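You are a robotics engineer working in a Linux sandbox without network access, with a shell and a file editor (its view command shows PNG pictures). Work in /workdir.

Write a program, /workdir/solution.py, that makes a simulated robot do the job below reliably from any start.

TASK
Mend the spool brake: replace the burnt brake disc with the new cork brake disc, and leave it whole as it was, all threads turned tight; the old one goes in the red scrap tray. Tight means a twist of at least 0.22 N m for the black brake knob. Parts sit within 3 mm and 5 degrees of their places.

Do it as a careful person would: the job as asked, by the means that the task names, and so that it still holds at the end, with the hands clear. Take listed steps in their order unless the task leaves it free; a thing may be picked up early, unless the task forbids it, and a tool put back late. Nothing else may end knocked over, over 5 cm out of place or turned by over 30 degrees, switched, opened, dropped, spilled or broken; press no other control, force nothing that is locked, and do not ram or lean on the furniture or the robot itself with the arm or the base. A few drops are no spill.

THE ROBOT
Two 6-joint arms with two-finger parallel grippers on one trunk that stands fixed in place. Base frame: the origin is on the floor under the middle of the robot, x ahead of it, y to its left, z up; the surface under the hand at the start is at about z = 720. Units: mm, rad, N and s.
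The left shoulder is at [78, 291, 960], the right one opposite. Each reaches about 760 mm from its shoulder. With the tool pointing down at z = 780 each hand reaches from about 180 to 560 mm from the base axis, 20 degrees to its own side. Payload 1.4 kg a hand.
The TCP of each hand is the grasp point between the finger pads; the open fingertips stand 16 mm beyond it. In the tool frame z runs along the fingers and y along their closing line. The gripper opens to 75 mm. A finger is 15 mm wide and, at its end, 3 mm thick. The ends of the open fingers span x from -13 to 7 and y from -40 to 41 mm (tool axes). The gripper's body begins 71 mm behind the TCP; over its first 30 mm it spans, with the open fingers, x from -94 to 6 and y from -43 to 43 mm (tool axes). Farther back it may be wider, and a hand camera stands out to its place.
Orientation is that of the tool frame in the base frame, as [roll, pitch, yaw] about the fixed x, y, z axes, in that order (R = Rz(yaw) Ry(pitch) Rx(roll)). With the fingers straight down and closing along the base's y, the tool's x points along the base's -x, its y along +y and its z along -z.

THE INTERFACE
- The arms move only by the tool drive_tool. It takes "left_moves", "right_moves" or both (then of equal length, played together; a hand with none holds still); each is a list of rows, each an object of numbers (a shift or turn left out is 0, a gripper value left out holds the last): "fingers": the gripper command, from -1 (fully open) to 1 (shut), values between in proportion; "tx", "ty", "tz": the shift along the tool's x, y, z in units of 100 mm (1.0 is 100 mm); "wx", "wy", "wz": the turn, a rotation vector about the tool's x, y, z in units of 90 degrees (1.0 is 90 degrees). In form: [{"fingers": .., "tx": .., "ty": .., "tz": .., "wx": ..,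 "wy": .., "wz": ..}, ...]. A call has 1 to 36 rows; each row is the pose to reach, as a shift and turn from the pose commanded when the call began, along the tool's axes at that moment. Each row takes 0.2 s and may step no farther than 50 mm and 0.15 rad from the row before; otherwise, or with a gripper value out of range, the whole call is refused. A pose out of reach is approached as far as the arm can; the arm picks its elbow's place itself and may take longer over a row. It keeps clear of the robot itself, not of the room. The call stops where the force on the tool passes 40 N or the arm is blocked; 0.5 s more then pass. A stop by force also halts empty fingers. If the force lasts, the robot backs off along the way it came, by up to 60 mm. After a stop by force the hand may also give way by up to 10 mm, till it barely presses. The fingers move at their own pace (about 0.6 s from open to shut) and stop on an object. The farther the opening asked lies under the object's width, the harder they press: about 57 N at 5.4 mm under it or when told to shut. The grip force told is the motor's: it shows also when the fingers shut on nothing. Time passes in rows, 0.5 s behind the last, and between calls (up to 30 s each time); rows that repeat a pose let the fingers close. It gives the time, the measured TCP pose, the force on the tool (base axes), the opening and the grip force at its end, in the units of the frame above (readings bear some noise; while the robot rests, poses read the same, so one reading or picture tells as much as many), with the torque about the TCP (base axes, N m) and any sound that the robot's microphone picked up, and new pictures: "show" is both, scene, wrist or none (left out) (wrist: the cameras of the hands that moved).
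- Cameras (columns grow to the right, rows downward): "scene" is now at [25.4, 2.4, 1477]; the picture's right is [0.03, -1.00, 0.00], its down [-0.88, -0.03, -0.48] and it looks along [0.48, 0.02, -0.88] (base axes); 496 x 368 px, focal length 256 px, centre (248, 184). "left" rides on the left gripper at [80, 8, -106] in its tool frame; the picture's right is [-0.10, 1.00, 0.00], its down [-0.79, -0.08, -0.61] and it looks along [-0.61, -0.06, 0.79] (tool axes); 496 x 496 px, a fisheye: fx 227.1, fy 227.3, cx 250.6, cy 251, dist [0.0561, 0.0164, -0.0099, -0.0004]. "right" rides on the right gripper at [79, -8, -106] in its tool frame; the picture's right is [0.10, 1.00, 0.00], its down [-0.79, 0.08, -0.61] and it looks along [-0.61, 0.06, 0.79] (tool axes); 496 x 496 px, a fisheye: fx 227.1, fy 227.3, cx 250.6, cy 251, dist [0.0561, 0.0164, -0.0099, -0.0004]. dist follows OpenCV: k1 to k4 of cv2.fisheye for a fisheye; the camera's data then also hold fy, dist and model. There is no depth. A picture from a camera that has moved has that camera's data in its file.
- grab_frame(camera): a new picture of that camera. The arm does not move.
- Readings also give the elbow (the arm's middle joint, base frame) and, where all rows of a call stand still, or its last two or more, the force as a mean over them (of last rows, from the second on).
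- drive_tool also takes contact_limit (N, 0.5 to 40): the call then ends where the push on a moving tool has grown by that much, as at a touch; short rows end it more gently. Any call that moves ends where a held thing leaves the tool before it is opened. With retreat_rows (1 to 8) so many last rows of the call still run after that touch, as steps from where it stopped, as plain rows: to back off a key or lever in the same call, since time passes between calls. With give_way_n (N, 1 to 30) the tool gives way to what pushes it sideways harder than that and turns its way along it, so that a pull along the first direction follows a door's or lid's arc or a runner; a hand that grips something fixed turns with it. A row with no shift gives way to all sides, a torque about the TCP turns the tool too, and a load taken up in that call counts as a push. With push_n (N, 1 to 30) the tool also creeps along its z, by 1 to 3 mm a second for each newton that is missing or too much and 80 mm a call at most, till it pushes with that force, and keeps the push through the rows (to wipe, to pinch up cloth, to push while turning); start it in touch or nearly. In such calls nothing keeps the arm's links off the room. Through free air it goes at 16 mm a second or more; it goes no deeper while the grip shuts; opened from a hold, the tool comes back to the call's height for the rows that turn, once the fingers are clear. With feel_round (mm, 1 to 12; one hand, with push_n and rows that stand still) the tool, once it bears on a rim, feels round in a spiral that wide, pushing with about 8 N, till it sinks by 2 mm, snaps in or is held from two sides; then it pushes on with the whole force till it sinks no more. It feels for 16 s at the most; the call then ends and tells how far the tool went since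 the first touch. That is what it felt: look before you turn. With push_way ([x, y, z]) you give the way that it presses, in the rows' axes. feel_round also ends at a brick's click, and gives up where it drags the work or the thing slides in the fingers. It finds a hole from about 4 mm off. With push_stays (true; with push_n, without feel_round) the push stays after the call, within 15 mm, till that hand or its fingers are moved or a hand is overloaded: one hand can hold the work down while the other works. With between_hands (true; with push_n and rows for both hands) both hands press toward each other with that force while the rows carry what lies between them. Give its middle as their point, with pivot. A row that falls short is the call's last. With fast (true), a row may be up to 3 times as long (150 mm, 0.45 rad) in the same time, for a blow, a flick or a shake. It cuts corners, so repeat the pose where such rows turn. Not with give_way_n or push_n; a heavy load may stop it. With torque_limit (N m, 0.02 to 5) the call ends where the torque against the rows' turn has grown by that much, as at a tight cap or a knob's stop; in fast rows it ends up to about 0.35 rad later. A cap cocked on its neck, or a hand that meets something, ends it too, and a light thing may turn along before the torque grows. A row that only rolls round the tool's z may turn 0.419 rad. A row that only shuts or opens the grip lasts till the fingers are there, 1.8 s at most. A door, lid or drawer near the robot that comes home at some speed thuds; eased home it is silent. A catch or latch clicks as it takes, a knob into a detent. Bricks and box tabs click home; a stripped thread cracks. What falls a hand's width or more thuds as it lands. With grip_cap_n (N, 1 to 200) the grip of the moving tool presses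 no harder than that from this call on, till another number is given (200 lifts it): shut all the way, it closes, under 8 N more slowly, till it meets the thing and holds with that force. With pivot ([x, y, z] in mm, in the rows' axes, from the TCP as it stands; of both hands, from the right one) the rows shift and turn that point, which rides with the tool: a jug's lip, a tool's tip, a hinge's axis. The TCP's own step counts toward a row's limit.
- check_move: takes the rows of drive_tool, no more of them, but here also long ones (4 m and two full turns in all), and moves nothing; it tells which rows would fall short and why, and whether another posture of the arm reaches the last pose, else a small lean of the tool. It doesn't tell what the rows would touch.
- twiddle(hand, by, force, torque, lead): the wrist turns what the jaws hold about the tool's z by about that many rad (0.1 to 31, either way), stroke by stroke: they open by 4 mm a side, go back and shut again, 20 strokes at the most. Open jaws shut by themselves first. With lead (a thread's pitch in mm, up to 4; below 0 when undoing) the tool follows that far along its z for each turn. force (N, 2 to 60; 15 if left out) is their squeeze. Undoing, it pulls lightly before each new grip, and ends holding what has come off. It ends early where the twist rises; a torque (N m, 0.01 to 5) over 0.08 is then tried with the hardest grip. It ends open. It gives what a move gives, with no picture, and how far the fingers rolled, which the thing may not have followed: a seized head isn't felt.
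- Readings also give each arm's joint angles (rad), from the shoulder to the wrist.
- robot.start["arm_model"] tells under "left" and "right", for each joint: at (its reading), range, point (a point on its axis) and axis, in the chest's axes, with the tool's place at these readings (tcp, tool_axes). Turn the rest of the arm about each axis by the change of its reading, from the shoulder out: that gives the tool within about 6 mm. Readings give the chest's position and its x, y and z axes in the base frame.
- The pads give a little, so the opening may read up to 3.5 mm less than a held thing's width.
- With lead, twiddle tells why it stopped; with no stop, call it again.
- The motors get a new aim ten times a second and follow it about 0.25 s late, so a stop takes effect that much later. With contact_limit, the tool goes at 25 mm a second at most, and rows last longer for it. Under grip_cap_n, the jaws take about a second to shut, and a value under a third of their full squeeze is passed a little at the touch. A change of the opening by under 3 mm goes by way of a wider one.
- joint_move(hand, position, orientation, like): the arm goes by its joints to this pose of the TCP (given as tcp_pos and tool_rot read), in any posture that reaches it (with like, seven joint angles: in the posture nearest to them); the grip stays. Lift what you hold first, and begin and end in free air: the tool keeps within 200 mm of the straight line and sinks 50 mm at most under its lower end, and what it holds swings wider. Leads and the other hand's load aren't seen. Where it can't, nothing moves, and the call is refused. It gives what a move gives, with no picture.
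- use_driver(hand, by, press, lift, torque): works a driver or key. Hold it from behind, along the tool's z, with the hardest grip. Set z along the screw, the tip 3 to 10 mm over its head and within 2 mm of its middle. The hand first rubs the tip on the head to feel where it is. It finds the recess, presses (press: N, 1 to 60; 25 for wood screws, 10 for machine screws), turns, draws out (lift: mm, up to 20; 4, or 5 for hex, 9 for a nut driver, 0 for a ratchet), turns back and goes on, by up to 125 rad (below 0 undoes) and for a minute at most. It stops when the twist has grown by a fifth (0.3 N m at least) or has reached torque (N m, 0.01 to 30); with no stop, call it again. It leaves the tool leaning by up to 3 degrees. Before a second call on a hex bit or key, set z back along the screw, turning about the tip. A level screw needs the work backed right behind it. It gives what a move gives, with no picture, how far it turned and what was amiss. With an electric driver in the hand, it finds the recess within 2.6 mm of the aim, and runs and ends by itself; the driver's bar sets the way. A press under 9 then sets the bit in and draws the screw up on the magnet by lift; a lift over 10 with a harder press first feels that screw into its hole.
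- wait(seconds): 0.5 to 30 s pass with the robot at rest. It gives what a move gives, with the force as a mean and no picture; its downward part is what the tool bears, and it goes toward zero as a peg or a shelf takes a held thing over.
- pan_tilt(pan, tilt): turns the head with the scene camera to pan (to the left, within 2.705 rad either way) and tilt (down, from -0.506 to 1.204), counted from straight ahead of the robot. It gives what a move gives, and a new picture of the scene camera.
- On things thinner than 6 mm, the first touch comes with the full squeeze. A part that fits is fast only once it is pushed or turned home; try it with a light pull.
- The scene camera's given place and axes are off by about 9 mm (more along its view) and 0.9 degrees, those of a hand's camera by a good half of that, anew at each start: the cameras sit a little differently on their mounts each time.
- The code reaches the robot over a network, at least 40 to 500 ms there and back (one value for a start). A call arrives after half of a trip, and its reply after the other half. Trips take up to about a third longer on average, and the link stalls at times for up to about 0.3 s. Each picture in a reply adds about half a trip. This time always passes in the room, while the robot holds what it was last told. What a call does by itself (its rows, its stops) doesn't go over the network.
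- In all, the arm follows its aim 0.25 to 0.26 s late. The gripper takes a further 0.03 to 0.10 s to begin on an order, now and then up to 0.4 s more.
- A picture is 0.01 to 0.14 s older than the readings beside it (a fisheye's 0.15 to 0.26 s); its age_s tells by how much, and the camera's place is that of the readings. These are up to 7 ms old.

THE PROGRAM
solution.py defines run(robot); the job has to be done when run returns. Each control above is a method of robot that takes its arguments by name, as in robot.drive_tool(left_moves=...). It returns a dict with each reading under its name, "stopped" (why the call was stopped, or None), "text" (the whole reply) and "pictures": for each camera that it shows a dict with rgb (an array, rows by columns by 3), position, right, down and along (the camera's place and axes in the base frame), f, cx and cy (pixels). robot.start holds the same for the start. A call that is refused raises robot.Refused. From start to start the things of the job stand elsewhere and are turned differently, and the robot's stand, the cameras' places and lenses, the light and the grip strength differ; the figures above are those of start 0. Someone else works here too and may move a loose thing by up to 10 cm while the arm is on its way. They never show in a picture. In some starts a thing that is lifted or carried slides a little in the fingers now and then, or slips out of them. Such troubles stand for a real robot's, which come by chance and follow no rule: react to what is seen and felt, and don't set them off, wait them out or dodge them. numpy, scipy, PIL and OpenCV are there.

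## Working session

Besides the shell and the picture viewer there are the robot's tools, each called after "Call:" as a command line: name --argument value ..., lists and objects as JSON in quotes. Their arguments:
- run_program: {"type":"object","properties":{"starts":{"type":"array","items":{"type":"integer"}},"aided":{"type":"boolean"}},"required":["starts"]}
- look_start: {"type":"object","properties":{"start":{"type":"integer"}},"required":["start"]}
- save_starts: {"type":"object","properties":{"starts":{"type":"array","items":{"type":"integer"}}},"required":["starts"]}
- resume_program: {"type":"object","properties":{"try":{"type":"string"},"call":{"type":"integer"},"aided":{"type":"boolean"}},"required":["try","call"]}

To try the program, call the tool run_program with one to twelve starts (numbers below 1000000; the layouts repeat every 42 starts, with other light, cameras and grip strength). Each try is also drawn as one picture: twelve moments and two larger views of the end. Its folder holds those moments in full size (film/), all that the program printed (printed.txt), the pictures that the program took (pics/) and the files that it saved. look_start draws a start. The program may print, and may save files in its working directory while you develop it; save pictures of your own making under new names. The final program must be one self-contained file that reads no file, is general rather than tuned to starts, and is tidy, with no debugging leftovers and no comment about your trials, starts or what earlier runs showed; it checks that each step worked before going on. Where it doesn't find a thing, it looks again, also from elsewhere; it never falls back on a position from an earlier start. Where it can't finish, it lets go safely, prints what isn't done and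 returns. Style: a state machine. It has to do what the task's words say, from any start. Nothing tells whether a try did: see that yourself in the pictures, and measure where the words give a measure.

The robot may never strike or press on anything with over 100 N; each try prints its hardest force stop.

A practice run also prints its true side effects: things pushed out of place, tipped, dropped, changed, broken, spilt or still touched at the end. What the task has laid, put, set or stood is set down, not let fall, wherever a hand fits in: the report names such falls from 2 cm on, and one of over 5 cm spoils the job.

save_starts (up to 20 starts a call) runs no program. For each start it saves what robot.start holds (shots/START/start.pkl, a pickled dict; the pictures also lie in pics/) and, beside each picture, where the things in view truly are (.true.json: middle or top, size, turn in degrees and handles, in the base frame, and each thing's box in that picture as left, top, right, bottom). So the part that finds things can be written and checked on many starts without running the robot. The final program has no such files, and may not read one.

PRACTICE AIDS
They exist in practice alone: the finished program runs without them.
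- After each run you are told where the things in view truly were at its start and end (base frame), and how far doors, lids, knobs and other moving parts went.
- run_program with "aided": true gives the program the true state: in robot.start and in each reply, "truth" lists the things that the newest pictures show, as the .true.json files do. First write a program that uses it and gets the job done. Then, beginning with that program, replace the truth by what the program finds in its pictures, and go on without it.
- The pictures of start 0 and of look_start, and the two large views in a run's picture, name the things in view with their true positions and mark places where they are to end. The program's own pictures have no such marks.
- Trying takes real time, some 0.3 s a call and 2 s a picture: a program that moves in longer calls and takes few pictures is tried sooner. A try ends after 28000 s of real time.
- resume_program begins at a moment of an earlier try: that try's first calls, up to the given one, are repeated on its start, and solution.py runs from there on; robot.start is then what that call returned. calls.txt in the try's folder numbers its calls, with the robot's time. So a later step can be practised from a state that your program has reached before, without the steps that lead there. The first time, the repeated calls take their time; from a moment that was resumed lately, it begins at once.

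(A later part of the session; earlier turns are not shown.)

```bash
cd /workdir && ls src dev && wc -l src/* && cat dev/build.sh && cat src/10_geometry.py src/50_hand.py
```

```text
dev:
a1.py
a10.py
a11.py
a12.py
a13.py
a14.py
a15.py
a16.py
a17.py
a18.py
a19.py
a2.py
a20.py
a21.py
a22.py
a23.py
a24.py
a3.py
a4.py
a5.py
a6.py
a7.py
a8.py
a9.py
b1.py
b2.py
b3.py
b4.py
b5.py
b6.py
b7.py
b8.py
base.py
build.sh
c1.py
c2.py
c3.py
c4.py
c5.py
c6.py
cal0.pkl
e1.py
e2.py
e3.py
e4.py
e5.py
e6.py
kin.py
lay.py
lib.py
m.png
m1.png
m2.png
mont.py
oldlib.py
out.sh
parts.py
r0.py
rec.py
sh.py
src_014
vis.py
x_centre.py

src:
10_geometry.py
20_view.py
30_stand.py
40_parts.py
45_table.py
50_hand.py
60_plan.py
70_handling.py
80_thread.py
90_job.py
  140 src/10_geometry.py
  231 src/20_view.py
   82 src/30_stand.py
  192 src/40_parts.py
  164 src/45_table.py
  146 src/50_hand.py
   75 src/60_plan.py
  335 src/70_handling.py
  145 src/80_thread.py
  176 src/90_job.py
 1686 total
#!/bin/bash
# build.sh -> dev/lib.py ; build.sh dev [extra.py] -> logged solution.py ; build.sh final
cd /workdir; cat src/*.py > dev/lib.py
if [ "$1" = final ]; then cat src/*.py > solution.py
elif [ "$1" = dev ]; then cat src/*.py ${2:+dev/$2} dev/rec.py > solution.py; fi
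from collections import Counter, namedtuple

import cv2
import numpy as np
from scipy import ndimage
from scipy.optimize import least_squares
from scipy.spatial.transform import Rotation

UP = np.array([0.0, 0.0, 1.0])
DEG = np.pi / 180


class Trouble(Exception):
    """A step did not work."""


# ---------------------------------------------------------------- geometry

def turn(vector):
    return cv2.Rodrigues(np.asarray(vector, float))[0]


def turn_vector(matrix):
    return Rotation.from_matrix(matrix).as_rotvec()


def pose(position=(0, 0, 0), axes=None):
    frame = np.eye(4)
    frame[:3, 3] = position
    if axes is not None:
        frame[:3, :3] = axes
    return frame


def inverse(frame):
    return pose(-frame[:3, :3].T @ frame[:3, 3], frame[:3, :3].T)


def carry(frame, points):
    """Points given in a frame, expressed in that frame's parent."""
    return np.asarray(points, float) @ frame[:3, :3].T + frame[:3, 3]


def shifted(frame, shift):
    return pose(frame[:3, 3] + shift, frame[:3, :3])


def raised(frame, height):
    return shifted(frame, height * UP)


def swung(frame, point, vector):
    """The frame turned by a rotation vector about a point."""
    axes = turn(vector)
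    return pose(point + axes @ (frame[:3, 3] - point), axes @ frame[:3, :3])


def gap(a, b):
    """Distance and angle between two poses."""
    return (np.linalg.norm(a[:3, 3] - b[:3, 3]),
            np.linalg.norm(turn_vector(a[:3, :3].T @ b[:3, :3])))


def line(a, b, step=35.0, angle=0.11):
    """Evenly spaced poses from a (left out) to b."""
    distance, twist = gap(a, b)
    count = int(max(distance / step, twist / angle)) + 1
    vector = turn_vector(b[:3, :3] @ a[:3, :3].T)
    return [pose(a[:3, 3] + (b[:3, 3] - a[:3, 3]) * share, turn(vector * share) @ a[:3, :3])
            for share in np.arange(1, count + 1) / count]


def unit(vectors):
    return vectors / (np.linalg.norm(vectors, axis=-1, keepdims=True) + 1e-12)


def heading(angle):
    return np.array([np.cos(angle), np.sin(angle), 0.0])


def tool_axes(yaw, lean):
    """Fingers down and leaning forward along the heading, their closing line level."""
    return turn([0, 0, yaw]) @ turn([0, -lean, 0]) @ np.diag([-1.0, 1.0, -1.0])


def angle_about(axis, a, b):
    """The turn about an axis that takes one direction toward another."""
    return np.arctan2(axis @ np.cross(a, b), a @ b - (a @ axis) * (b @ axis))


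def levelled(frame, height):
    """The frame stood upright at a height."""
    return pose(np.r_[frame[:2, 3], height], turn(np.arctan2(frame[1, 0], frame[0, 0]) * UP))


def slant(frame):
    return np.arccos(min(frame[2, 2], 1.0))


class Kinematics:
    """An arm of a swivel, three parallel hinges and two wrist joints whose axes meet."""

    JOINTS = [0, 1, 3, 4, 5, 6]
    LEAST_ELBOW = 0.8

    def __init__(self, model, chest):
        self.home = np.array(model["at"])[self.JOINTS]
        self.limits = np.array(model["range"])[self.JOINTS] + [0.06, -0.06]
        self.limits[2, 0] = self.LEAST_ELBOW
        self.points = carry(chest, model["point"])[self.JOINTS]
        self.axes = unit(np.array(model["axis"])[self.JOINTS] @ chest[:3, :3].T)
        axes = Rotation.from_matrix(np.array(model["tool_axes"]).T).as_matrix()
        self.tool = chest @ pose(model["tcp"], axes)
        roll = self.axes[5]
        self.wrist = self.points[5] + roll * (roll @ (self.points[4] - self.points[5]))

    def reaches(self, target):
        """Whether all joints stay well within their ranges at this pose."""
        swivel, hinge, _, _, sway, roll = self.axes
        base, shoulder, elbow, knuckle = self.points[:4]
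        motion = target @ inverse(self.tool)
        around = angle_about(swivel, self.wrist - base, carry(motion, self.wrist) - base)
        motion = swung(motion, base, -around * swivel)
        pitch = angle_about(hinge, roll, motion[:3, :3] @ roll)
        span = carry(motion, self.wrist) - turn(pitch * hinge) @ (self.wrist - knuckle) - shoulder
        upper, lower = elbow - shoulder, knuckle - elbow
        cosine = ((span @ span - upper @ upper - lower @ lower)
                  / (2 * np.linalg.norm(upper) * np.linalg.norm(lower)))
        if abs(cosine) >= 1:
            return False
        bend = np.arccos(cosine) - angle_about(hinge, upper, lower)
        lift = angle_about(hinge, upper + turn(bend * hinge) @ lower, span)
        rest = turn(-pitch * hinge) @ motion[:3, :3]
        aside = angle_about(sway, roll, rest @ roll)
        twist = angle_about(roll, sway, turn(-aside * sway) @ rest @ sway)
        angles = self.home + [around, lift, bend, pitch - lift - bend, aside, twist]
        return bool(np.all((angles > self.limits[:, 0]) & (angles < self.limits[:, 1])))

    def bearing(self, point):
        return np.arctan2(point[1] - self.points[0, 1], point[0] - self.points[0, 0])


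# ---------------------------------------------------------------- an arm with its hand

OPEN = 75.0
PLATFORM_FRONT, PLATFORM_SIDE, PLATFORM_TOP = 174.0, 445.0, 856.0


class Hand:
    """Its poses are true ones: the readings, corrected by what its camera last saw."""

    def __init__(self, robot, side):
        self.robot, self.side = robot, side
        start = robot.start
        chest = pose(start["chest position"],
                     Rotation.from_matrix(np.array(start["chest axes"]).T).as_matrix())
        self.arm = Kinematics(start["arm_model"][side], chest)
        self.take(start)
        self.command = self.reading
        self.offset, self.tilt, self.corrected = np.zeros(3), np.eye(3), False
        self.open_views = [View(start["pictures"][side])]
        self.mount = inverse(self.reading) @ self.open_views[0].frame
        self.told_mount, self.calibrated = self.mount, False

    def take(self, reply):
        self.reply = reply
        axes = Rotation.from_euler("xyz", reply[self.side + "_tool_rot"]).as_matrix()
        self.reading = pose(reply[self.side + "_tcp_pos"], axes)
        self.width = reply[self.side + "_width"]
        self.force = np.array(reply[self.side + "_ft_force"])
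        self.moment = np.array(reply[self.side + "_moment"])

    def as_true(self, frame):
        return pose(frame[:3, 3] + self.offset, self.tilt @ frame[:3, :3])

    def as_read(self, frame):
        return pose(frame[:3, 3] - self.offset, self.tilt.T @ frame[:3, :3])

    @property
    def frame(self):
        return self.as_true(self.reading)

    @property
    def aim(self):
        return self.as_true(self.command)

    def correct(self, camera):
        """Takes in the camera's true pose."""
        true = camera @ inverse(self.mount)
        self.offset = true[:3, 3] - self.reading[:3, 3]
        self.tilt = true[:3, :3] @ self.reading[:3, :3].T
        self.corrected = True

    def bearing(self, frame):
        return self.arm.bearing(frame[:3, 3])

    def platform_depth(self, frame):
        """How far the hand would have to rise to be clear of the robot's own platform."""
        points = carry(self.as_read(frame), hand_points(OPEN))
        over = (points[:, 0] < PLATFORM_FRONT) & (np.abs(points[:, 1]) < PLATFORM_SIDE)
        return np.max(PLATFORM_TOP - points[over, 2], initial=-np.inf)

    def is_blind(self, frame, point):
        """Whether the platform would hide a point from its camera."""
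        camera, point = (self.as_read(frame) @ self.mount)[:3, 3], point - self.offset
        share = max(camera[2] - PLATFORM_TOP, 0) / max(camera[2] - point[2], 1)
        return camera[0] + share * (point[0] - camera[0]) < PLATFORM_FRONT

    def reaches(self, frame):
        """Whether it gets there and well above, with something to spare."""
        farther = shifted(frame, 12 * heading(self.bearing(frame)))
        higher = raised(farther, max(30, TABLE + 140 - frame[2, 3]))
        return self.platform_depth(frame) <= 0 and all(
            self.arm.reaches(self.as_read(each)) for each in (frame, farther, higher))

    def distance(self, point):
        return np.linalg.norm(point[:2] - self.arm.points[0, :2])

    def high_pose(self, bearing, radius, height=990.0, lean=0.2):
        """A pose well over the table, in a direction from the shoulder."""
        point = np.r_[self.arm.points[0, :2], height] + radius * heading(bearing)
        return self.as_true(pose(point, tool_axes(bearing, lean)))

    def porch(self, frame):
        """The pose by which it comes from its rest to a place over the table, and goes back."""
        return self.high_pose(self.bearing(frame), np.clip(self.distance(frame[:3, 3]), 270, 340))

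    def rest_pose(self):
        return self.high_pose(0.8 if self.side == "left" else -0.8, 275)

    def lookout(self, point):
        """A pose from which its camera overlooks a place."""
        radius = np.clip(self.distance(point) + 20, 270, 400)
        return self.high_pose(np.clip(self.arm.bearing(point), -1.2, 1.2), radius, 900.0, 0.0)

    def steer(self, target):
        """The aim that makes up for the soft arm's present lag."""
        lag = self.aim[:3, 3] - self.frame[:3, 3]
        sag = turn_vector(self.aim[:3, :3] @ self.frame[:3, :3].T)
        return pose(target[:3, 3] + lag.clip(-14, 14), turn(sag.clip(-0.1, 0.1)) @ target[:3, :3])

    def run(self, steps, **options):
        """Plays (pose as read, opening or None) pairs; tells why it stopped, if it did."""
        for first in range(0, len(steps), 36):
            batch, rows = steps[first:first + 36], []
            for frame, opening in batch:
                step = inverse(self.command) @ frame
                values = np.r_[step[:3, 3] / 100, turn_vector(step[:3, :3]) / (90 * DEG)]
                rows.append(dict(zip(("tx", "ty", "tz", "wx", "wy", "wz"), values.tolist())))
                if opening is not None:
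                    rows[-1]["fingers"] = float(1 - 2 * opening / OPEN)
            try:
                self.take(self.robot.drive_tool(**{self.side + "_moves": rows}, **options))
            except self.robot.Refused as refusal:
                raise Trouble(f"a move was refused: {refusal}") from refusal
            self.command = batch[-1][0]
            short = "out of reach" in self.reply["text"] or gap(self.command, self.reading)[0] > 30
            if self.reply["stopped"] or short:
                self.command = self.reading
                return self.reply["stopped"] or "the arm fell short"
        return None

    def go(self, *stations, step=35.0, opening=None, **options):
        """Moves in straight lines and comes to rest."""
        frames, last = [], self.aim
        for station in stations:
            frames += line(last, station, step) + [station]
            last = station
        stopped = self.run([(self.as_read(frame), opening) for frame in frames + [last]], **options)
        if stopped:
            raise Trouble(stopped)

    def view(self):
        picture = self.reply["pictures"][self.side]
        if not self.calibrated and self.width > OPEN - 1:
            self.open_views.append(View(picture))
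            mount, share = fit_mount(self.open_views[-3:], self.told_mount, OPEN)
            if share > 0.5:
                self.mount, self.calibrated = mount, share > 0.75
        view = View(picture, self.frame @ self.mount)
        hide_fingers(view, self.mount, self.width)
        return view

    def look(self, *stations, **options):
        self.go(*stations, show="wrist", **options)
        return self.view()
```

```bash
cd /workdir && cat src/70_handling.py
```

```text
# ---------------------------------------------------------------- handling the parts

# How far a part's pose may be off, along and about its own axes.
LYING = [5, 5, 5, 0.03, 0.03]
SPOTTED = [8, 8, 10, 0.05, 0.05]
SEATED = [1.5, 1.5, 5, 0.04, 0.04]
HELD = [4, 1, 4, 0.04, 0.06]
SLID = [9, 1, 9, 0.06, 0.25]

SWING = 45 * DEG            # the hand turns the knob from this far on one side to the other


class Handler:
    """Picks parts up and sets them down, with one hand at work and the other at rest."""

    def __init__(self, robot):
        self.robot, self.bench = robot, Bench()
        self.hands = [Hand(robot, "left"), Hand(robot, "right")]
        self.hand = None

    @property
    def load(self):
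        return next((part for part in self.bench.parts if part.base in self.hands), None)

    # ------------------------------------------------------------ moving

    def rest(self):
        """Takes the working hand out of the way."""
        hand = self.hand
        if hand is not None:
            porch = hand.porch(hand.aim)
            level = Planner(self.bench, None).safe_level(hand, hand.aim, porch, None)
            hand.go(raised(hand.aim, np.clip(level - hand.aim[2, 3], 0, 90)), porch, hand.rest_pose(),
                    step=45, opening=OPEN)
        self.hand = None

    def employ(self, hand):
        """Makes this the working hand; the first time, it takes its bearings from the stand."""
        if hand is not self.hand and not hand.corrected:
            point = self.bench.stand.frame[:3, 3]
            if hand.distance(point) < 640:
                self.finds_stand(self.travel(hand, hand.lookout(point), opening=OPEN))

    def travel(self, hand, goal, **options):
        """Takes the hand over everything in its way, as low as it can, and returns its view."""
        start, stations = hand.aim, []
        if hand is not self.hand:
            self.rest()
            start = hand.porch(goal)
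            stations, self.hand = [start], hand
        load = self.load
        level = Planner(self.bench, load).safe_level(hand, start, goal, load and load.local)
        stations += [raised(frame, level - frame[2, 3]) for frame in (start, goal)
                     if level > frame[2, 3]]
        return hand.look(*stations, goal, **options)

    def home_in(self, target, observe, within, tries):
        """Steers the hand by sight to where target() wants it; returns the shift still missing.

        It always arrives from above, as the joints' friction then holds it back by the same."""
        hand = self.hand
        for _ in range(tries):
            goal = hand.steer(target())
            above = [raised(goal, 12)] if hand.aim[2, 3] < goal[2, 3] + 7 else []
            observe(hand.look(*above, goal, step=8))
            miss = target()[:3, 3] - hand.frame[:3, 3]
            if np.linalg.norm(miss * [1, 1, 0.7]) < within and gap(hand.frame, target())[1] < within * DEG:
                break
        return miss

    # ------------------------------------------------------------ seeing

    def finds_stand(self, view):
        """Corrects the hand's pose by the stand or, where that has been moved, the stand's."""
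        hand, stand = self.hand, self.bench.stand
        seen = fit_stand(view, stand.frame)
        if seen is None:
            rough = stand.find(view, stand.frame[:3, 3], 140)
            seen = None if rough is None else fit_stand(view, rough)
        if seen is None:
            return False
        seen = min((seen @ pose(axes=turn(k * 90 * DEG * UP)) for k in range(4)),
                   key=lambda each: gap(view.frame @ each, stand.frame)[1])
        found = levelled(view.frame @ seen, TABLE)
        distance, angle = gap(found, stand.frame)
        if distance > (18 if hand.corrected else 60) or angle > (6 if hand.corrected else 10) * DEG:
            stand.frame = found
        view.frame = stand.frame @ inverse(seen)
        hand.correct(view.frame)
        for other in self.hands:
            if not other.corrected:
                other.offset = hand.offset * [1, 1, 0]
        return True

    def sight_stand(self, view):
        if not self.finds_stand(view):
            raise Trouble("the stand is not in sight")

    def finds_tray(self, view):
        """Brings up to date where the tray stands, if the view shows it."""
        tray = self.bench.tray
        rough = tray.find(view, tray.frame[:3, 3], 160, tray.height - 4)
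        if rough is None:
            return False
        fits = [fit_slab(view, pose(rough[:3, 3], guess[:3, :3]), (tray.half, tray.height, 2.0),
                         view.redless(), 5, (24, 12, 6, 3, 3)) for guess in (rough, tray.frame)]
        seen, support = max(fits, key=lambda fit: fit[1].sum())
        tray.frame = levelled(view.frame @ seen, TABLE) if support.sum() >= 20 else rough
        return True

    def spot_part(self, view, part, middle, half):
        """The part's pose where a view shows it within a square, or None."""
        fits = [fit_part(view, part, pose(point), SPOTTED)
                for point in part_candidates(view, part, middle, half)]
        fits = [(frame, quality) for frame, quality in fits
                if not any(other.colour is part.colour
                           and np.linalg.norm(frame[:2, 3] - other.frame[:2, 3]) < other.radius
                           for other in self.bench.others(part))]
        frame, quality = max(fits, key=lambda fit: fit[1], default=(None, 0))
        return frame if quality > 0.7 else None

    def sight_part(self, part, view):
        """Brings up to date where a part lies as seen from the working hand."""
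        if part.base is self.bench.stand:
            self.sight_stand(view)
            return
        frame, quality = fit_part(view, part, part.frame, LYING)
        if quality < 0.7:
            spotted = self.spot_part(view, part, part.frame[:3, 3], 130)
            if spotted is not None or quality < 0.35 or gap(frame, part.frame)[0] > 4:
                frame = spotted
        if frame is None:
            part.lose()
            raise Trouble(f"the {part.name} is not where it was")
        part.put(None, frame)

    def sight_load(self, view):
        """Checks that the hand still holds its part, and sees how that sits in the fingers now."""
        part, hand = self.load, self.hand
        self.check_grip(part)
        frame, quality = fit_part(view, part, part.frame, HELD)
        if quality < 0.8:
            slid, better = fit_part(view, part, part.frame, SLID, (24, 16, 10, 6, 3, 3))
            if better > quality + 0.1:
                frame, quality = slid, better
        if quality > 0.5:
            part.put(hand, frame)
        part.hide(view)
        return quality > 0.5

    def sight_both(self, view):
        if not self.sight_load(view):
            raise Trouble(f"the {self.load.name} does not show in the hand")
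        self.sight_stand(view)

    def grips(self, part):
        return part.squeeze + 3 < self.hand.width < part.width + 5

    def check_grip(self, part):
        if not self.grips(part):
            raise Trouble(f"the {part.name} is not between the fingers")

    def is_seated(self, part, view):
        frame, quality = fit_part(view, part, self.bench.seat(part), SEATED)
        distance = np.linalg.norm(frame[:3, 3] - self.bench.seat(part)[:3, 3])
        return quality > 0.6 and distance < 3 and slant(frame) < 4 * DEG

    # ------------------------------------------------------------ taking

    def places(self, part, base):
        """Where a part may be set down on the stand, in the tray or (None) on the table."""
        bench = self.bench
        if base is bench.stand:
            return [(0.0, bench.seat(part))]
        if base is bench.tray:
            return [(0.15 * np.hypot(x, y), base.frame @ pose([x, y, base.face]))
                    for x in (0, -12, 12) for y in (0, -25, 25)]
        kept = None
        if part is not bench.hub and bench.hub.base is bench.stand:
            route = Planner(bench, bench.hub).route(self.hands, bench.hub.frame, bench.spots(bench.hub))
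            kept = route and route.give.frame
        return bench.spots(part, kept)

    def plan(self, part, base, hands, swing):
        planner, places = Planner(self.bench, part, swing), self.places(part, base)
        return (planner.route(hands, part.frame, places)
                or base and planner.route(hands, part.frame, planner.relays(self.hands, places)))

    def hover(self, part, route):
        """The pose from which the hand looks at a part before it takes it."""
        top = part.frame[2, 3] + part.height
        if self.bench.on_axis(part.frame):
            top = max(top, TABLE + SPINDLE_TOP)
        return raised(grasp(part.frame, route.take.yaw, route.hold),
                      top + 28 - part.frame[2, 3] - part.low)

    def approach(self, part, base):
        """Brings an open hand over the part, in a posture that will also do for setting it down."""
        route, swing = None, self.swing(part)
        for _ in range(5):
            route = (route and self.plan(part, base, [route.hand], swing)
                     or self.plan(part, base, self.hands, swing))
            if not route:
                raise Trouble(f"no hand can take the {part.name} there")
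            hand = route.hand
            if hand is self.hand:
                distance, angle = gap(hand.frame, self.hover(part, route))
                if distance < 22 and angle < 15 * DEG and hand.width > OPEN - 1:
                    return route
            elif part.base is not self.bench.stand:
                self.employ(hand)
            self.sight_part(part, self.travel(hand, self.hover(part, route), opening=OPEN))
        raise Trouble(f"the hand does not get over the {part.name}")

    def straddle(self, part, route, rise=0.0):
        """Lowers the open fingers round the part."""
        def target(height):
            return lambda: raised(grasp(part.frame, route.take.yaw, route.hold), rise + height)

        def observe(view):
            self.sight_part(part, view)

        miss = self.home_in(target(part.height - part.low + 8 - rise), observe, 4, 3)
        if np.linalg.norm(miss) < 6:
            miss = self.home_in(target(0), observe, 2.0, 4)
        if np.linalg.norm(miss[:2]) > 3.5 or not -5.5 < miss[2] < 3:
            raise Trouble(f"the fingers do not get round the {part.name}")

    def fetch(self, part, base):
        """Picks the part up and lifts it clear."""
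        route = self.approach(part, base)
        self.straddle(part, route)
        hand, threaded = self.hand, self.bench.on_axis(part.frame)
        lift = TABLE + SPINDLE_TOP + 20 - part.frame[2, 3] if threaded else 30
        hand.go(opening=part.squeeze)
        self.check_grip(part)
        part.put(hand, hand.frame @ route.hold)
        goal = raised(hand.aim, max(lift, 30) + 4)
        self.sight_load(hand.look(goal, step=8))
        if goal[2, 3] - hand.frame[2, 3] > 20:
            raise Trouble(f"the {part.name} does not come up")

    def swing(self, part):
        return SWING if part is self.bench.knob else 0.0

    # ------------------------------------------------------------ setting down

    def bring(self, part, base, fit=None):
        """Takes a part to the stand, the tray or (None) the table, or one leg of the way."""
        if self.load is not part:
            self.fetch(part, base)
        planner, places = Planner(self.bench, part, self.swing(part)), self.places(part, base)
        give = planner.posture(self.hand, part.local, places)
        if give is None and base is not None:
            base, give = None, planner.posture(self.hand, part.local, planner.relays(self.hands, places))
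        if give is None:
            raise Trouble(f"there is no place for the {part.name}")
        if base is self.bench.stand:
            over = self.on_spindle(part, give.yaw, SPINDLE_TOP + 20)
            self.sight_both(self.travel(self.hand, over))
            if gap(over, self.on_spindle(part, give.yaw, SPINDLE_TOP + 20))[0] < 30:
                (fit or self.slide_on)(part, give.yaw)
        else:
            self.set_down(part, base, give)

    def let_go(self, part, base, frame):
        """Opens the fingers, draws them off upward and returns the view from there."""
        hand = self.hand
        hand.go(opening=min(part.width + 18, OPEN))
        part.put(base, frame)
        top = TABLE + SPINDLE_TOP if self.bench.on_axis(frame) else frame[2, 3]
        rise = max(top - frame[2, 3] - 16, part.height) - part.low + 28
        return hand.look(raised(hand.aim, rise), step=12)

    def set_down(self, part, base, give):
        hand, bench = self.hand, self.bench
        frame = give.frame
        view = self.travel(hand, raised(grasp(frame, give.yaw, part.local), 45))
        self.sight_load(view)
        if base is bench.tray:
            before = base.frame[:3, 3]
            if not self.finds_tray(view):
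                self.finds_tray(self.travel(hand, hand.lookout(before)))
                raise Trouble("the scrap tray is not where it was")
            frame = shifted(frame, base.frame[:3, 3] - before)
            if gap(frame, give.frame)[0] > 20 or base.beyond(frame[:3, 3]) > -44:
                return
        elif not bench.is_free(view, frame[:3, 3], part):
            raise Trouble(f"the place for the {part.name} is taken")
        under = min(part.low, 0)
        low = hand.steer(raised(grasp(frame, give.yaw, part.local), -under - 9))
        hand.go(raised(low, hand.aim[2, 3] - low[2, 3]), low, step=8)
        self.check_grip(part)
        view = self.let_go(part, None, pose(part.frame[:3, 3] + under * UP))
        self.sight_part(part, view)
        if base is bench.tray and bench.tray.beyond(part.frame[:3, 3]) < -20:
            part.put(base, part.frame)

    def on_spindle(self, part, yaw, height):
        """The hand's pose that has the held part on the spindle's axis, at a height over the table."""
        return grasp(raised(self.bench.stand.frame, height), yaw, part.local)

    def line_up(self, part, yaw, height, within):
        miss = self.home_in(lambda: self.on_spindle(part, yaw, height), self.sight_both, within, 4)
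        if np.linalg.norm(miss[:2]) > 3:
            raise Trouble(f"the {part.name} does not line up with the spindle")

    def lower(self, part, yaw, height, pushes):
        """Slides the held part down the spindle, and pushes on gently where it sticks."""
        hand = self.hand
        for _ in range(pushes):
            view = hand.look(hand.steer(self.on_spindle(part, yaw, height)), step=8)
            self.check_grip(part)
            part.hide(view)
            self.sight_stand(view)
            if part.frame[2, 3] < TABLE + height + 2.5:
                return
        if part.frame[2, 3] > TABLE + height + 6:
            raise Trouble(f"the {part.name} does not slide down the spindle")

    def slide_on(self, part, yaw):
        """Lowers the held part along the spindle and leaves it on its seat."""
        bench = self.bench
        self.line_up(part, yaw, SPINDLE_TOP + 8, 2.0)
        self.lower(part, yaw, SPINDLE_TOP - 11, 1)
        if part.seat < SPINDLE_TOP - 40:
            self.lower(part, yaw, part.seat + 14, 4)
        self.lower(part, yaw, part.seat, 3)
        view = self.let_go(part, bench.stand, bench.seat(part))
        self.sight_stand(view)
        if not self.is_seated(part, view):
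            part.lose()
            raise Trouble(f"the {part.name} is not on its seat")
```

```bash
cd /workdir && cat src/80_thread.py src/90_job.py
```

```text
# ---------------------------------------------------------------- turning the knob

STROKE_OPENING = 60.0
GRIP_HEIGHT = 77.0          # the knob's underside over the table, halfway up its thread
STOP_TWIST, FULL_TWIST = 0.3, 0.4


class Strokes:
    """Commands that turn a hand about the spindle's true axis, learnt at three headings."""

    def __init__(self, handler, yaw, hold, height, observe, way):
        self.hand, self.stand, self.knob = handler.hand, handler.bench.stand, handler.bench.knob
        self.yaw, self.hold = yaw, hold
        self.start, self.end = -way * SWING, way * SWING
        angles, biases = [self.start, 0.0, self.end], []
        for angle in angles:
            hand = self.hand
            goal = hand.steer(self.true(angle, height))
            observe(hand.look(*line(hand.aim, goal, angle=0.25)))
            biases.append(np.r_[hand.command[:3, 3] - hand.frame[:3, 3],
                                turn_vector(hand.command[:3, :3] @ hand.frame[:3, :3].T)])
        self.bias = np.polyfit(angles, biases, 2)

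    @property
    def angle(self):
        """How far the hand stands from the middle of its stroke."""
        return angle_about(UP, self.command(0.0, 0.0)[:3, 1], self.hand.command[:3, 1])

    def true(self, angle, height):
        return grasp(raised(self.stand.frame, height), self.yaw + angle, self.hold)

    def command(self, angle, height):
        true, bias = self.true(angle, height), angle ** np.array([2, 1, 0]) @ self.bias
        return pose(true[:3, 3] + bias[:3], turn(bias[3:]) @ true[:3, :3])

    def sweep(self, start, end, height, pace=0.135):
        count = int(abs(end - start) / pace) + 1
        return [(self.command(angle, height), None) for angle in np.linspace(start, end, count + 1)[1:]]

    def stroke(self, height, pace=0.135):
        return self.sweep(self.start, self.end, height, pace)

    def run(self, steps, **options):
        stopped = self.hand.run(steps, **options)
        if stopped:
            raise Trouble(stopped)

    def regrip(self, height):
        """Opens, goes back to the stroke's start and shuts again."""
        here, there = self.command(self.angle, height), self.command(self.start, height)
        self.run([(here, None), (here, STROKE_OPENING)] + self.sweep(self.angle, self.start, height)
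                 + [(there, None), (there, self.knob.squeeze)])

    def lifts(self, steps, height):
        """Plays the steps, then pulls lightly; tells whether the knob follows upward."""
        before = self.hand.reading[2, 3]
        self.run(steps + [(self.command(self.end, height + 12), None)] * 2)
        if self.hand.reading[2, 3] - before < 3:
            return False
        self.run([(self.command(self.end, height + 22), None)] * 2)
        return self.hand.reading[2, 3] - before > 9


class Threader(Handler):
    """Turns the knob off and on, in strokes of a quarter turn."""

    def take_knob(self, base, way):
        """Sets the open fingers round the knob on its thread, ready to turn it one way."""
        knob = self.bench.knob
        route = self.approach(knob, base)
        self.straddle(knob, route, GRIP_HEIGHT - knob.seat)
        return Strokes(self, route.take.yaw, route.hold, GRIP_HEIGHT, self.sight_stand, way)

    def unscrew(self):
        """Turns till the knob comes off, and keeps it in the hand."""
        strokes, knob = self.take_knob(None, 1), self.bench.knob
        hand = self.hand
        for _ in range(40):
            strokes.regrip(GRIP_HEIGHT)
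            self.check_grip(knob)
            level = hand.frame[2, 3]
            if strokes.lifts(strokes.stroke(GRIP_HEIGHT), GRIP_HEIGHT):
                under = TABLE + SPINDLE_TOP + hand.frame[2, 3] - level
                frame = hand.frame @ strokes.hold
                knob.put(hand, raised(frame, under - frame[2, 3]))
                self.sight_load(hand.look())
                return
        raise Trouble("the knob does not come off")

    def find_hole(self):
        """Presses the held knob on the spindle's tip."""
        hand = self.hand
        hand.go(raised(hand.aim, -14), step=4)

    def start_thread(self, knob, yaw):
        """Turns the held knob onto the thread by half a turn, and lets it go there."""
        hand, bench = self.hand, self.bench
        strokes = Strokes(self, yaw, knob.local, SPINDLE_TOP + 14, self.sight_both, -1)
        for attempt in range(4):
            strokes.run(strokes.sweep(strokes.end, strokes.start, SPINDLE_TOP + 16))
            self.line_up(knob, yaw + strokes.start, SPINDLE_TOP + 4, 1.3)
            self.find_hole()
            strokes.hold = knob.local
            steps = strokes.stroke(SPINDLE_TOP - 9, 0.135 if attempt == 0 else 0.07)
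            sway = min(attempt, 2) * 1.2 * DEG
            tip = hand.as_read(raised(bench.stand.frame, SPINDLE_TOP))[:3, 3]
            strokes.run([(swung(frame, tip, sway * heading(0.7 * index)), None)
                         for index, (frame, _) in enumerate(steps[:-1])] + steps[-1:])
            self.check_grip(knob)
            if not strokes.lifts([], SPINDLE_TOP):
                break
        else:
            raise Trouble("the thread does not take")
        strokes.regrip(SPINDLE_TOP - 1)
        self.check_grip(knob)
        if strokes.lifts(strokes.stroke(SPINDLE_TOP - 4), SPINDLE_TOP):
            raise Trouble("the thread does not hold")
        strokes.run([(strokes.command(strokes.end, SPINDLE_TOP - 1), None)] * 2)
        self.sight_stand(self.let_go(knob, bench.stand, bench.seat(knob)))

    def wrenches(self):
        """Turns on in small steps; tells whether the knob then resists with the full twist."""
        hand = self.hand
        for _ in range(6):
            hand.go(swung(hand.aim, self.bench.stand.frame[:3, 3], -0.04 * UP))
            if (hand.tilt @ hand.moment)[2] >= FULL_TWIST:
                return True
        return False

    def tighten(self):
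        """Turns the knob home, lets go and looks whether it sits down on the bush."""
        bench, knob = self.bench, self.bench.knob
        strokes = self.take_knob(bench.stand, -1)
        for _ in range(40):
            strokes.regrip(GRIP_HEIGHT)
            self.check_grip(knob)
            if self.hand.run(strokes.stroke(GRIP_HEIGHT), torque_limit=STOP_TWIST) and self.wrenches():
                break
        else:
            raise Trouble("the knob does not come tight")
        view = self.let_go(knob, bench.stand, bench.seat(knob))
        self.sight_stand(view)
        return self.is_seated(knob, view)


# ---------------------------------------------------------------- the job, as a state machine

HEAD_POSES = [(0.0, 1.08), (0.0, 0.95), (0.2, 1.15), (-0.2, 1.15)]
MOST_VISITS = 10


class Job(Threader):
    """Each state is a method; what is known of the parts decides which comes next."""

    def __init__(self, robot):
        super().__init__(robot)
        self.surveyed = self.tight = False
        self.trouble = None
        self.visits = Counter()

    def next_state(self):
        bench = self.bench
        if self.trouble is not None:
            return self.recover
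        if not self.surveyed:
            return self.survey
        if self.load is None and any(part.missing for part in bench.parts):
            return self.search
        if bench.burnt.base is not bench.tray:
            if bench.knob.base is bench.stand:
                return self.unscrew_knob
            if not bench.is_parked(bench.knob):
                return self.park_knob
            if not bench.is_parked(bench.bush):
                return self.park_bush
            if not bench.is_parked(bench.hub):
                return self.park_hub
            return self.scrap_burnt_disc
        if bench.cork.base is not bench.stand:
            return self.fit_cork_disc
        if bench.hub.base is not bench.stand:
            return self.fit_hub
        if bench.bush.base is not bench.stand:
            return self.fit_bush
        if bench.knob.base is not bench.stand:
            return self.fit_knob
        if not self.tight:
            return self.tighten_knob
        return None if self.hand is None else self.rest

    def work(self):
        """Goes from state to state till the job is done or one of them has failed too often."""
        last = None
        while (state := self.next_state()) is not None:
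            self.visits[state.__name__] += 1
            if self.visits[state.__name__] > MOST_VISITS * (4 if state == self.recover else 1):
                self.give_up(last)
                return
            try:
                state()
            except Trouble as trouble:
                self.trouble = last = trouble

    # ------------------------------------------------------------ finding things

    def survey(self):
        bench = self.bench
        for hand in self.hands:
            hand.go(hand.rest_pose(), step=45)
        pan, tilt = HEAD_POSES[(self.visits["survey"] - 1) % len(HEAD_POSES)]
        view = View(self.robot.pan_tilt(pan=pan, tilt=tilt)["pictures"]["scene"])
        view.hide(view.pixels(np.array([[x, y, PLATFORM_TOP] for x in (0, PLATFORM_FRONT)
                                        for y in (-PLATFORM_SIDE, PLATFORM_SIDE)])))
        bench.survey(view)
        for part in (bench.burnt, bench.hub, bench.bush, bench.knob):
            part.put(bench.stand, bench.seat(part))
        bench.cork.put(None, bench.board.frame)
        bench.cork.lose()
        self.surveyed = True

    def locate(self, part, view, middle):
        """Whether a view shows the missing part, on the spindle or near a point."""
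        bench = self.bench
        squares = [(np.r_[middle[:2], TABLE + height], 190) for height in (4, 20)]
        if np.linalg.norm(bench.stand.frame[:2, 3] - middle[:2]) < 120 and self.finds_stand(view):
            if self.is_seated(part, view):
                part.put(bench.stand, bench.seat(part))
                return True
            squares += [(bench.stand.frame[:3, 3] + height * UP, 30) for height in (40, 60, 80)]
        for square in squares:
            frame = self.spot_part(view, part, *square)
            if frame is not None:
                inside = part is bench.burnt and bench.tray.beyond(frame[:3, 3]) < -20
                part.put(bench.tray if inside else None, frame)
                return True
        return False

    def search(self):
        part = next(part for part in self.bench.parts if part.missing)
        last = part.frame[:3, 3]
        for point in [last] + [last + 160 * heading(angle) for angle in np.arange(6) * 60 * DEG]:
            hand = min(self.hands, key=lambda hand: hand.distance(point) - 120 * (hand is self.hand))
            self.employ(hand)
            if self.locate(part, self.travel(hand, hand.lookout(point), opening=OPEN), point):
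                return
        raise Trouble(f"the {part.name} is not to be found")

    # ------------------------------------------------------------ the steps of the repair

    def unscrew_knob(self):
        self.unscrew()

    def park_knob(self):
        self.bring(self.bench.knob, None)

    def park_bush(self):
        self.bring(self.bench.bush, None)

    def park_hub(self):
        self.bring(self.bench.hub, None)

    def scrap_burnt_disc(self):
        self.bring(self.bench.burnt, self.bench.tray)

    def fit_cork_disc(self):
        self.bring(self.bench.cork, self.bench.stand)

    def fit_hub(self):
        self.bring(self.bench.hub, self.bench.stand)

    def fit_bush(self):
        self.bring(self.bench.bush, self.bench.stand)

    def fit_knob(self):
        self.bring(self.bench.knob, self.bench.stand, self.start_thread)

    def tighten_knob(self):
        self.tight = self.tighten()

    # ------------------------------------------------------------ when a step fails

    def recover(self):
        """Lets go of what is not properly held, and draws the hand back."""
        hand, part = self.hand, self.load
        self.trouble = None
        if hand is None:
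            return
        if part is not None and self.grips(part):
            before = hand.frame[2, 3]
            hand.go(raised(hand.frame, 18), step=8)
            if hand.frame[2, 3] - before > 6:
                return
            hand.go(raised(hand.frame, 0), step=8)
        if part is not None:
            part.lose()
        hand.go(opening=OPEN)
        hand.go(raised(hand.aim, np.clip(TABLE + 140 - hand.aim[2, 3], 0, 100)), step=15)

    def give_up(self, trouble):
        """Sets down what is held, takes the hand away and tells what is left to do."""
        bench = self.bench
        for _ in range(4):
            try:
                self.recover()
                if self.load is not None:
                    self.bring(self.load, None)
                self.rest()
                break
            except Trouble:
                continue
        steps = [("scrapping the burnt disc", bench.burnt.base is bench.tray)]
        steps += [(f"fitting the {part.name}", steps[0][1] and part.base is bench.stand)
                  for part in (bench.cork, bench.hub, bench.bush, bench.knob)]
        steps.append(("tightening the knob", self.tight))
        print(f"Gave up ({trouble}). Not done:", ", ".join(name for name, done in steps if not done))


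def run(robot):
    Job(robot).work()
```

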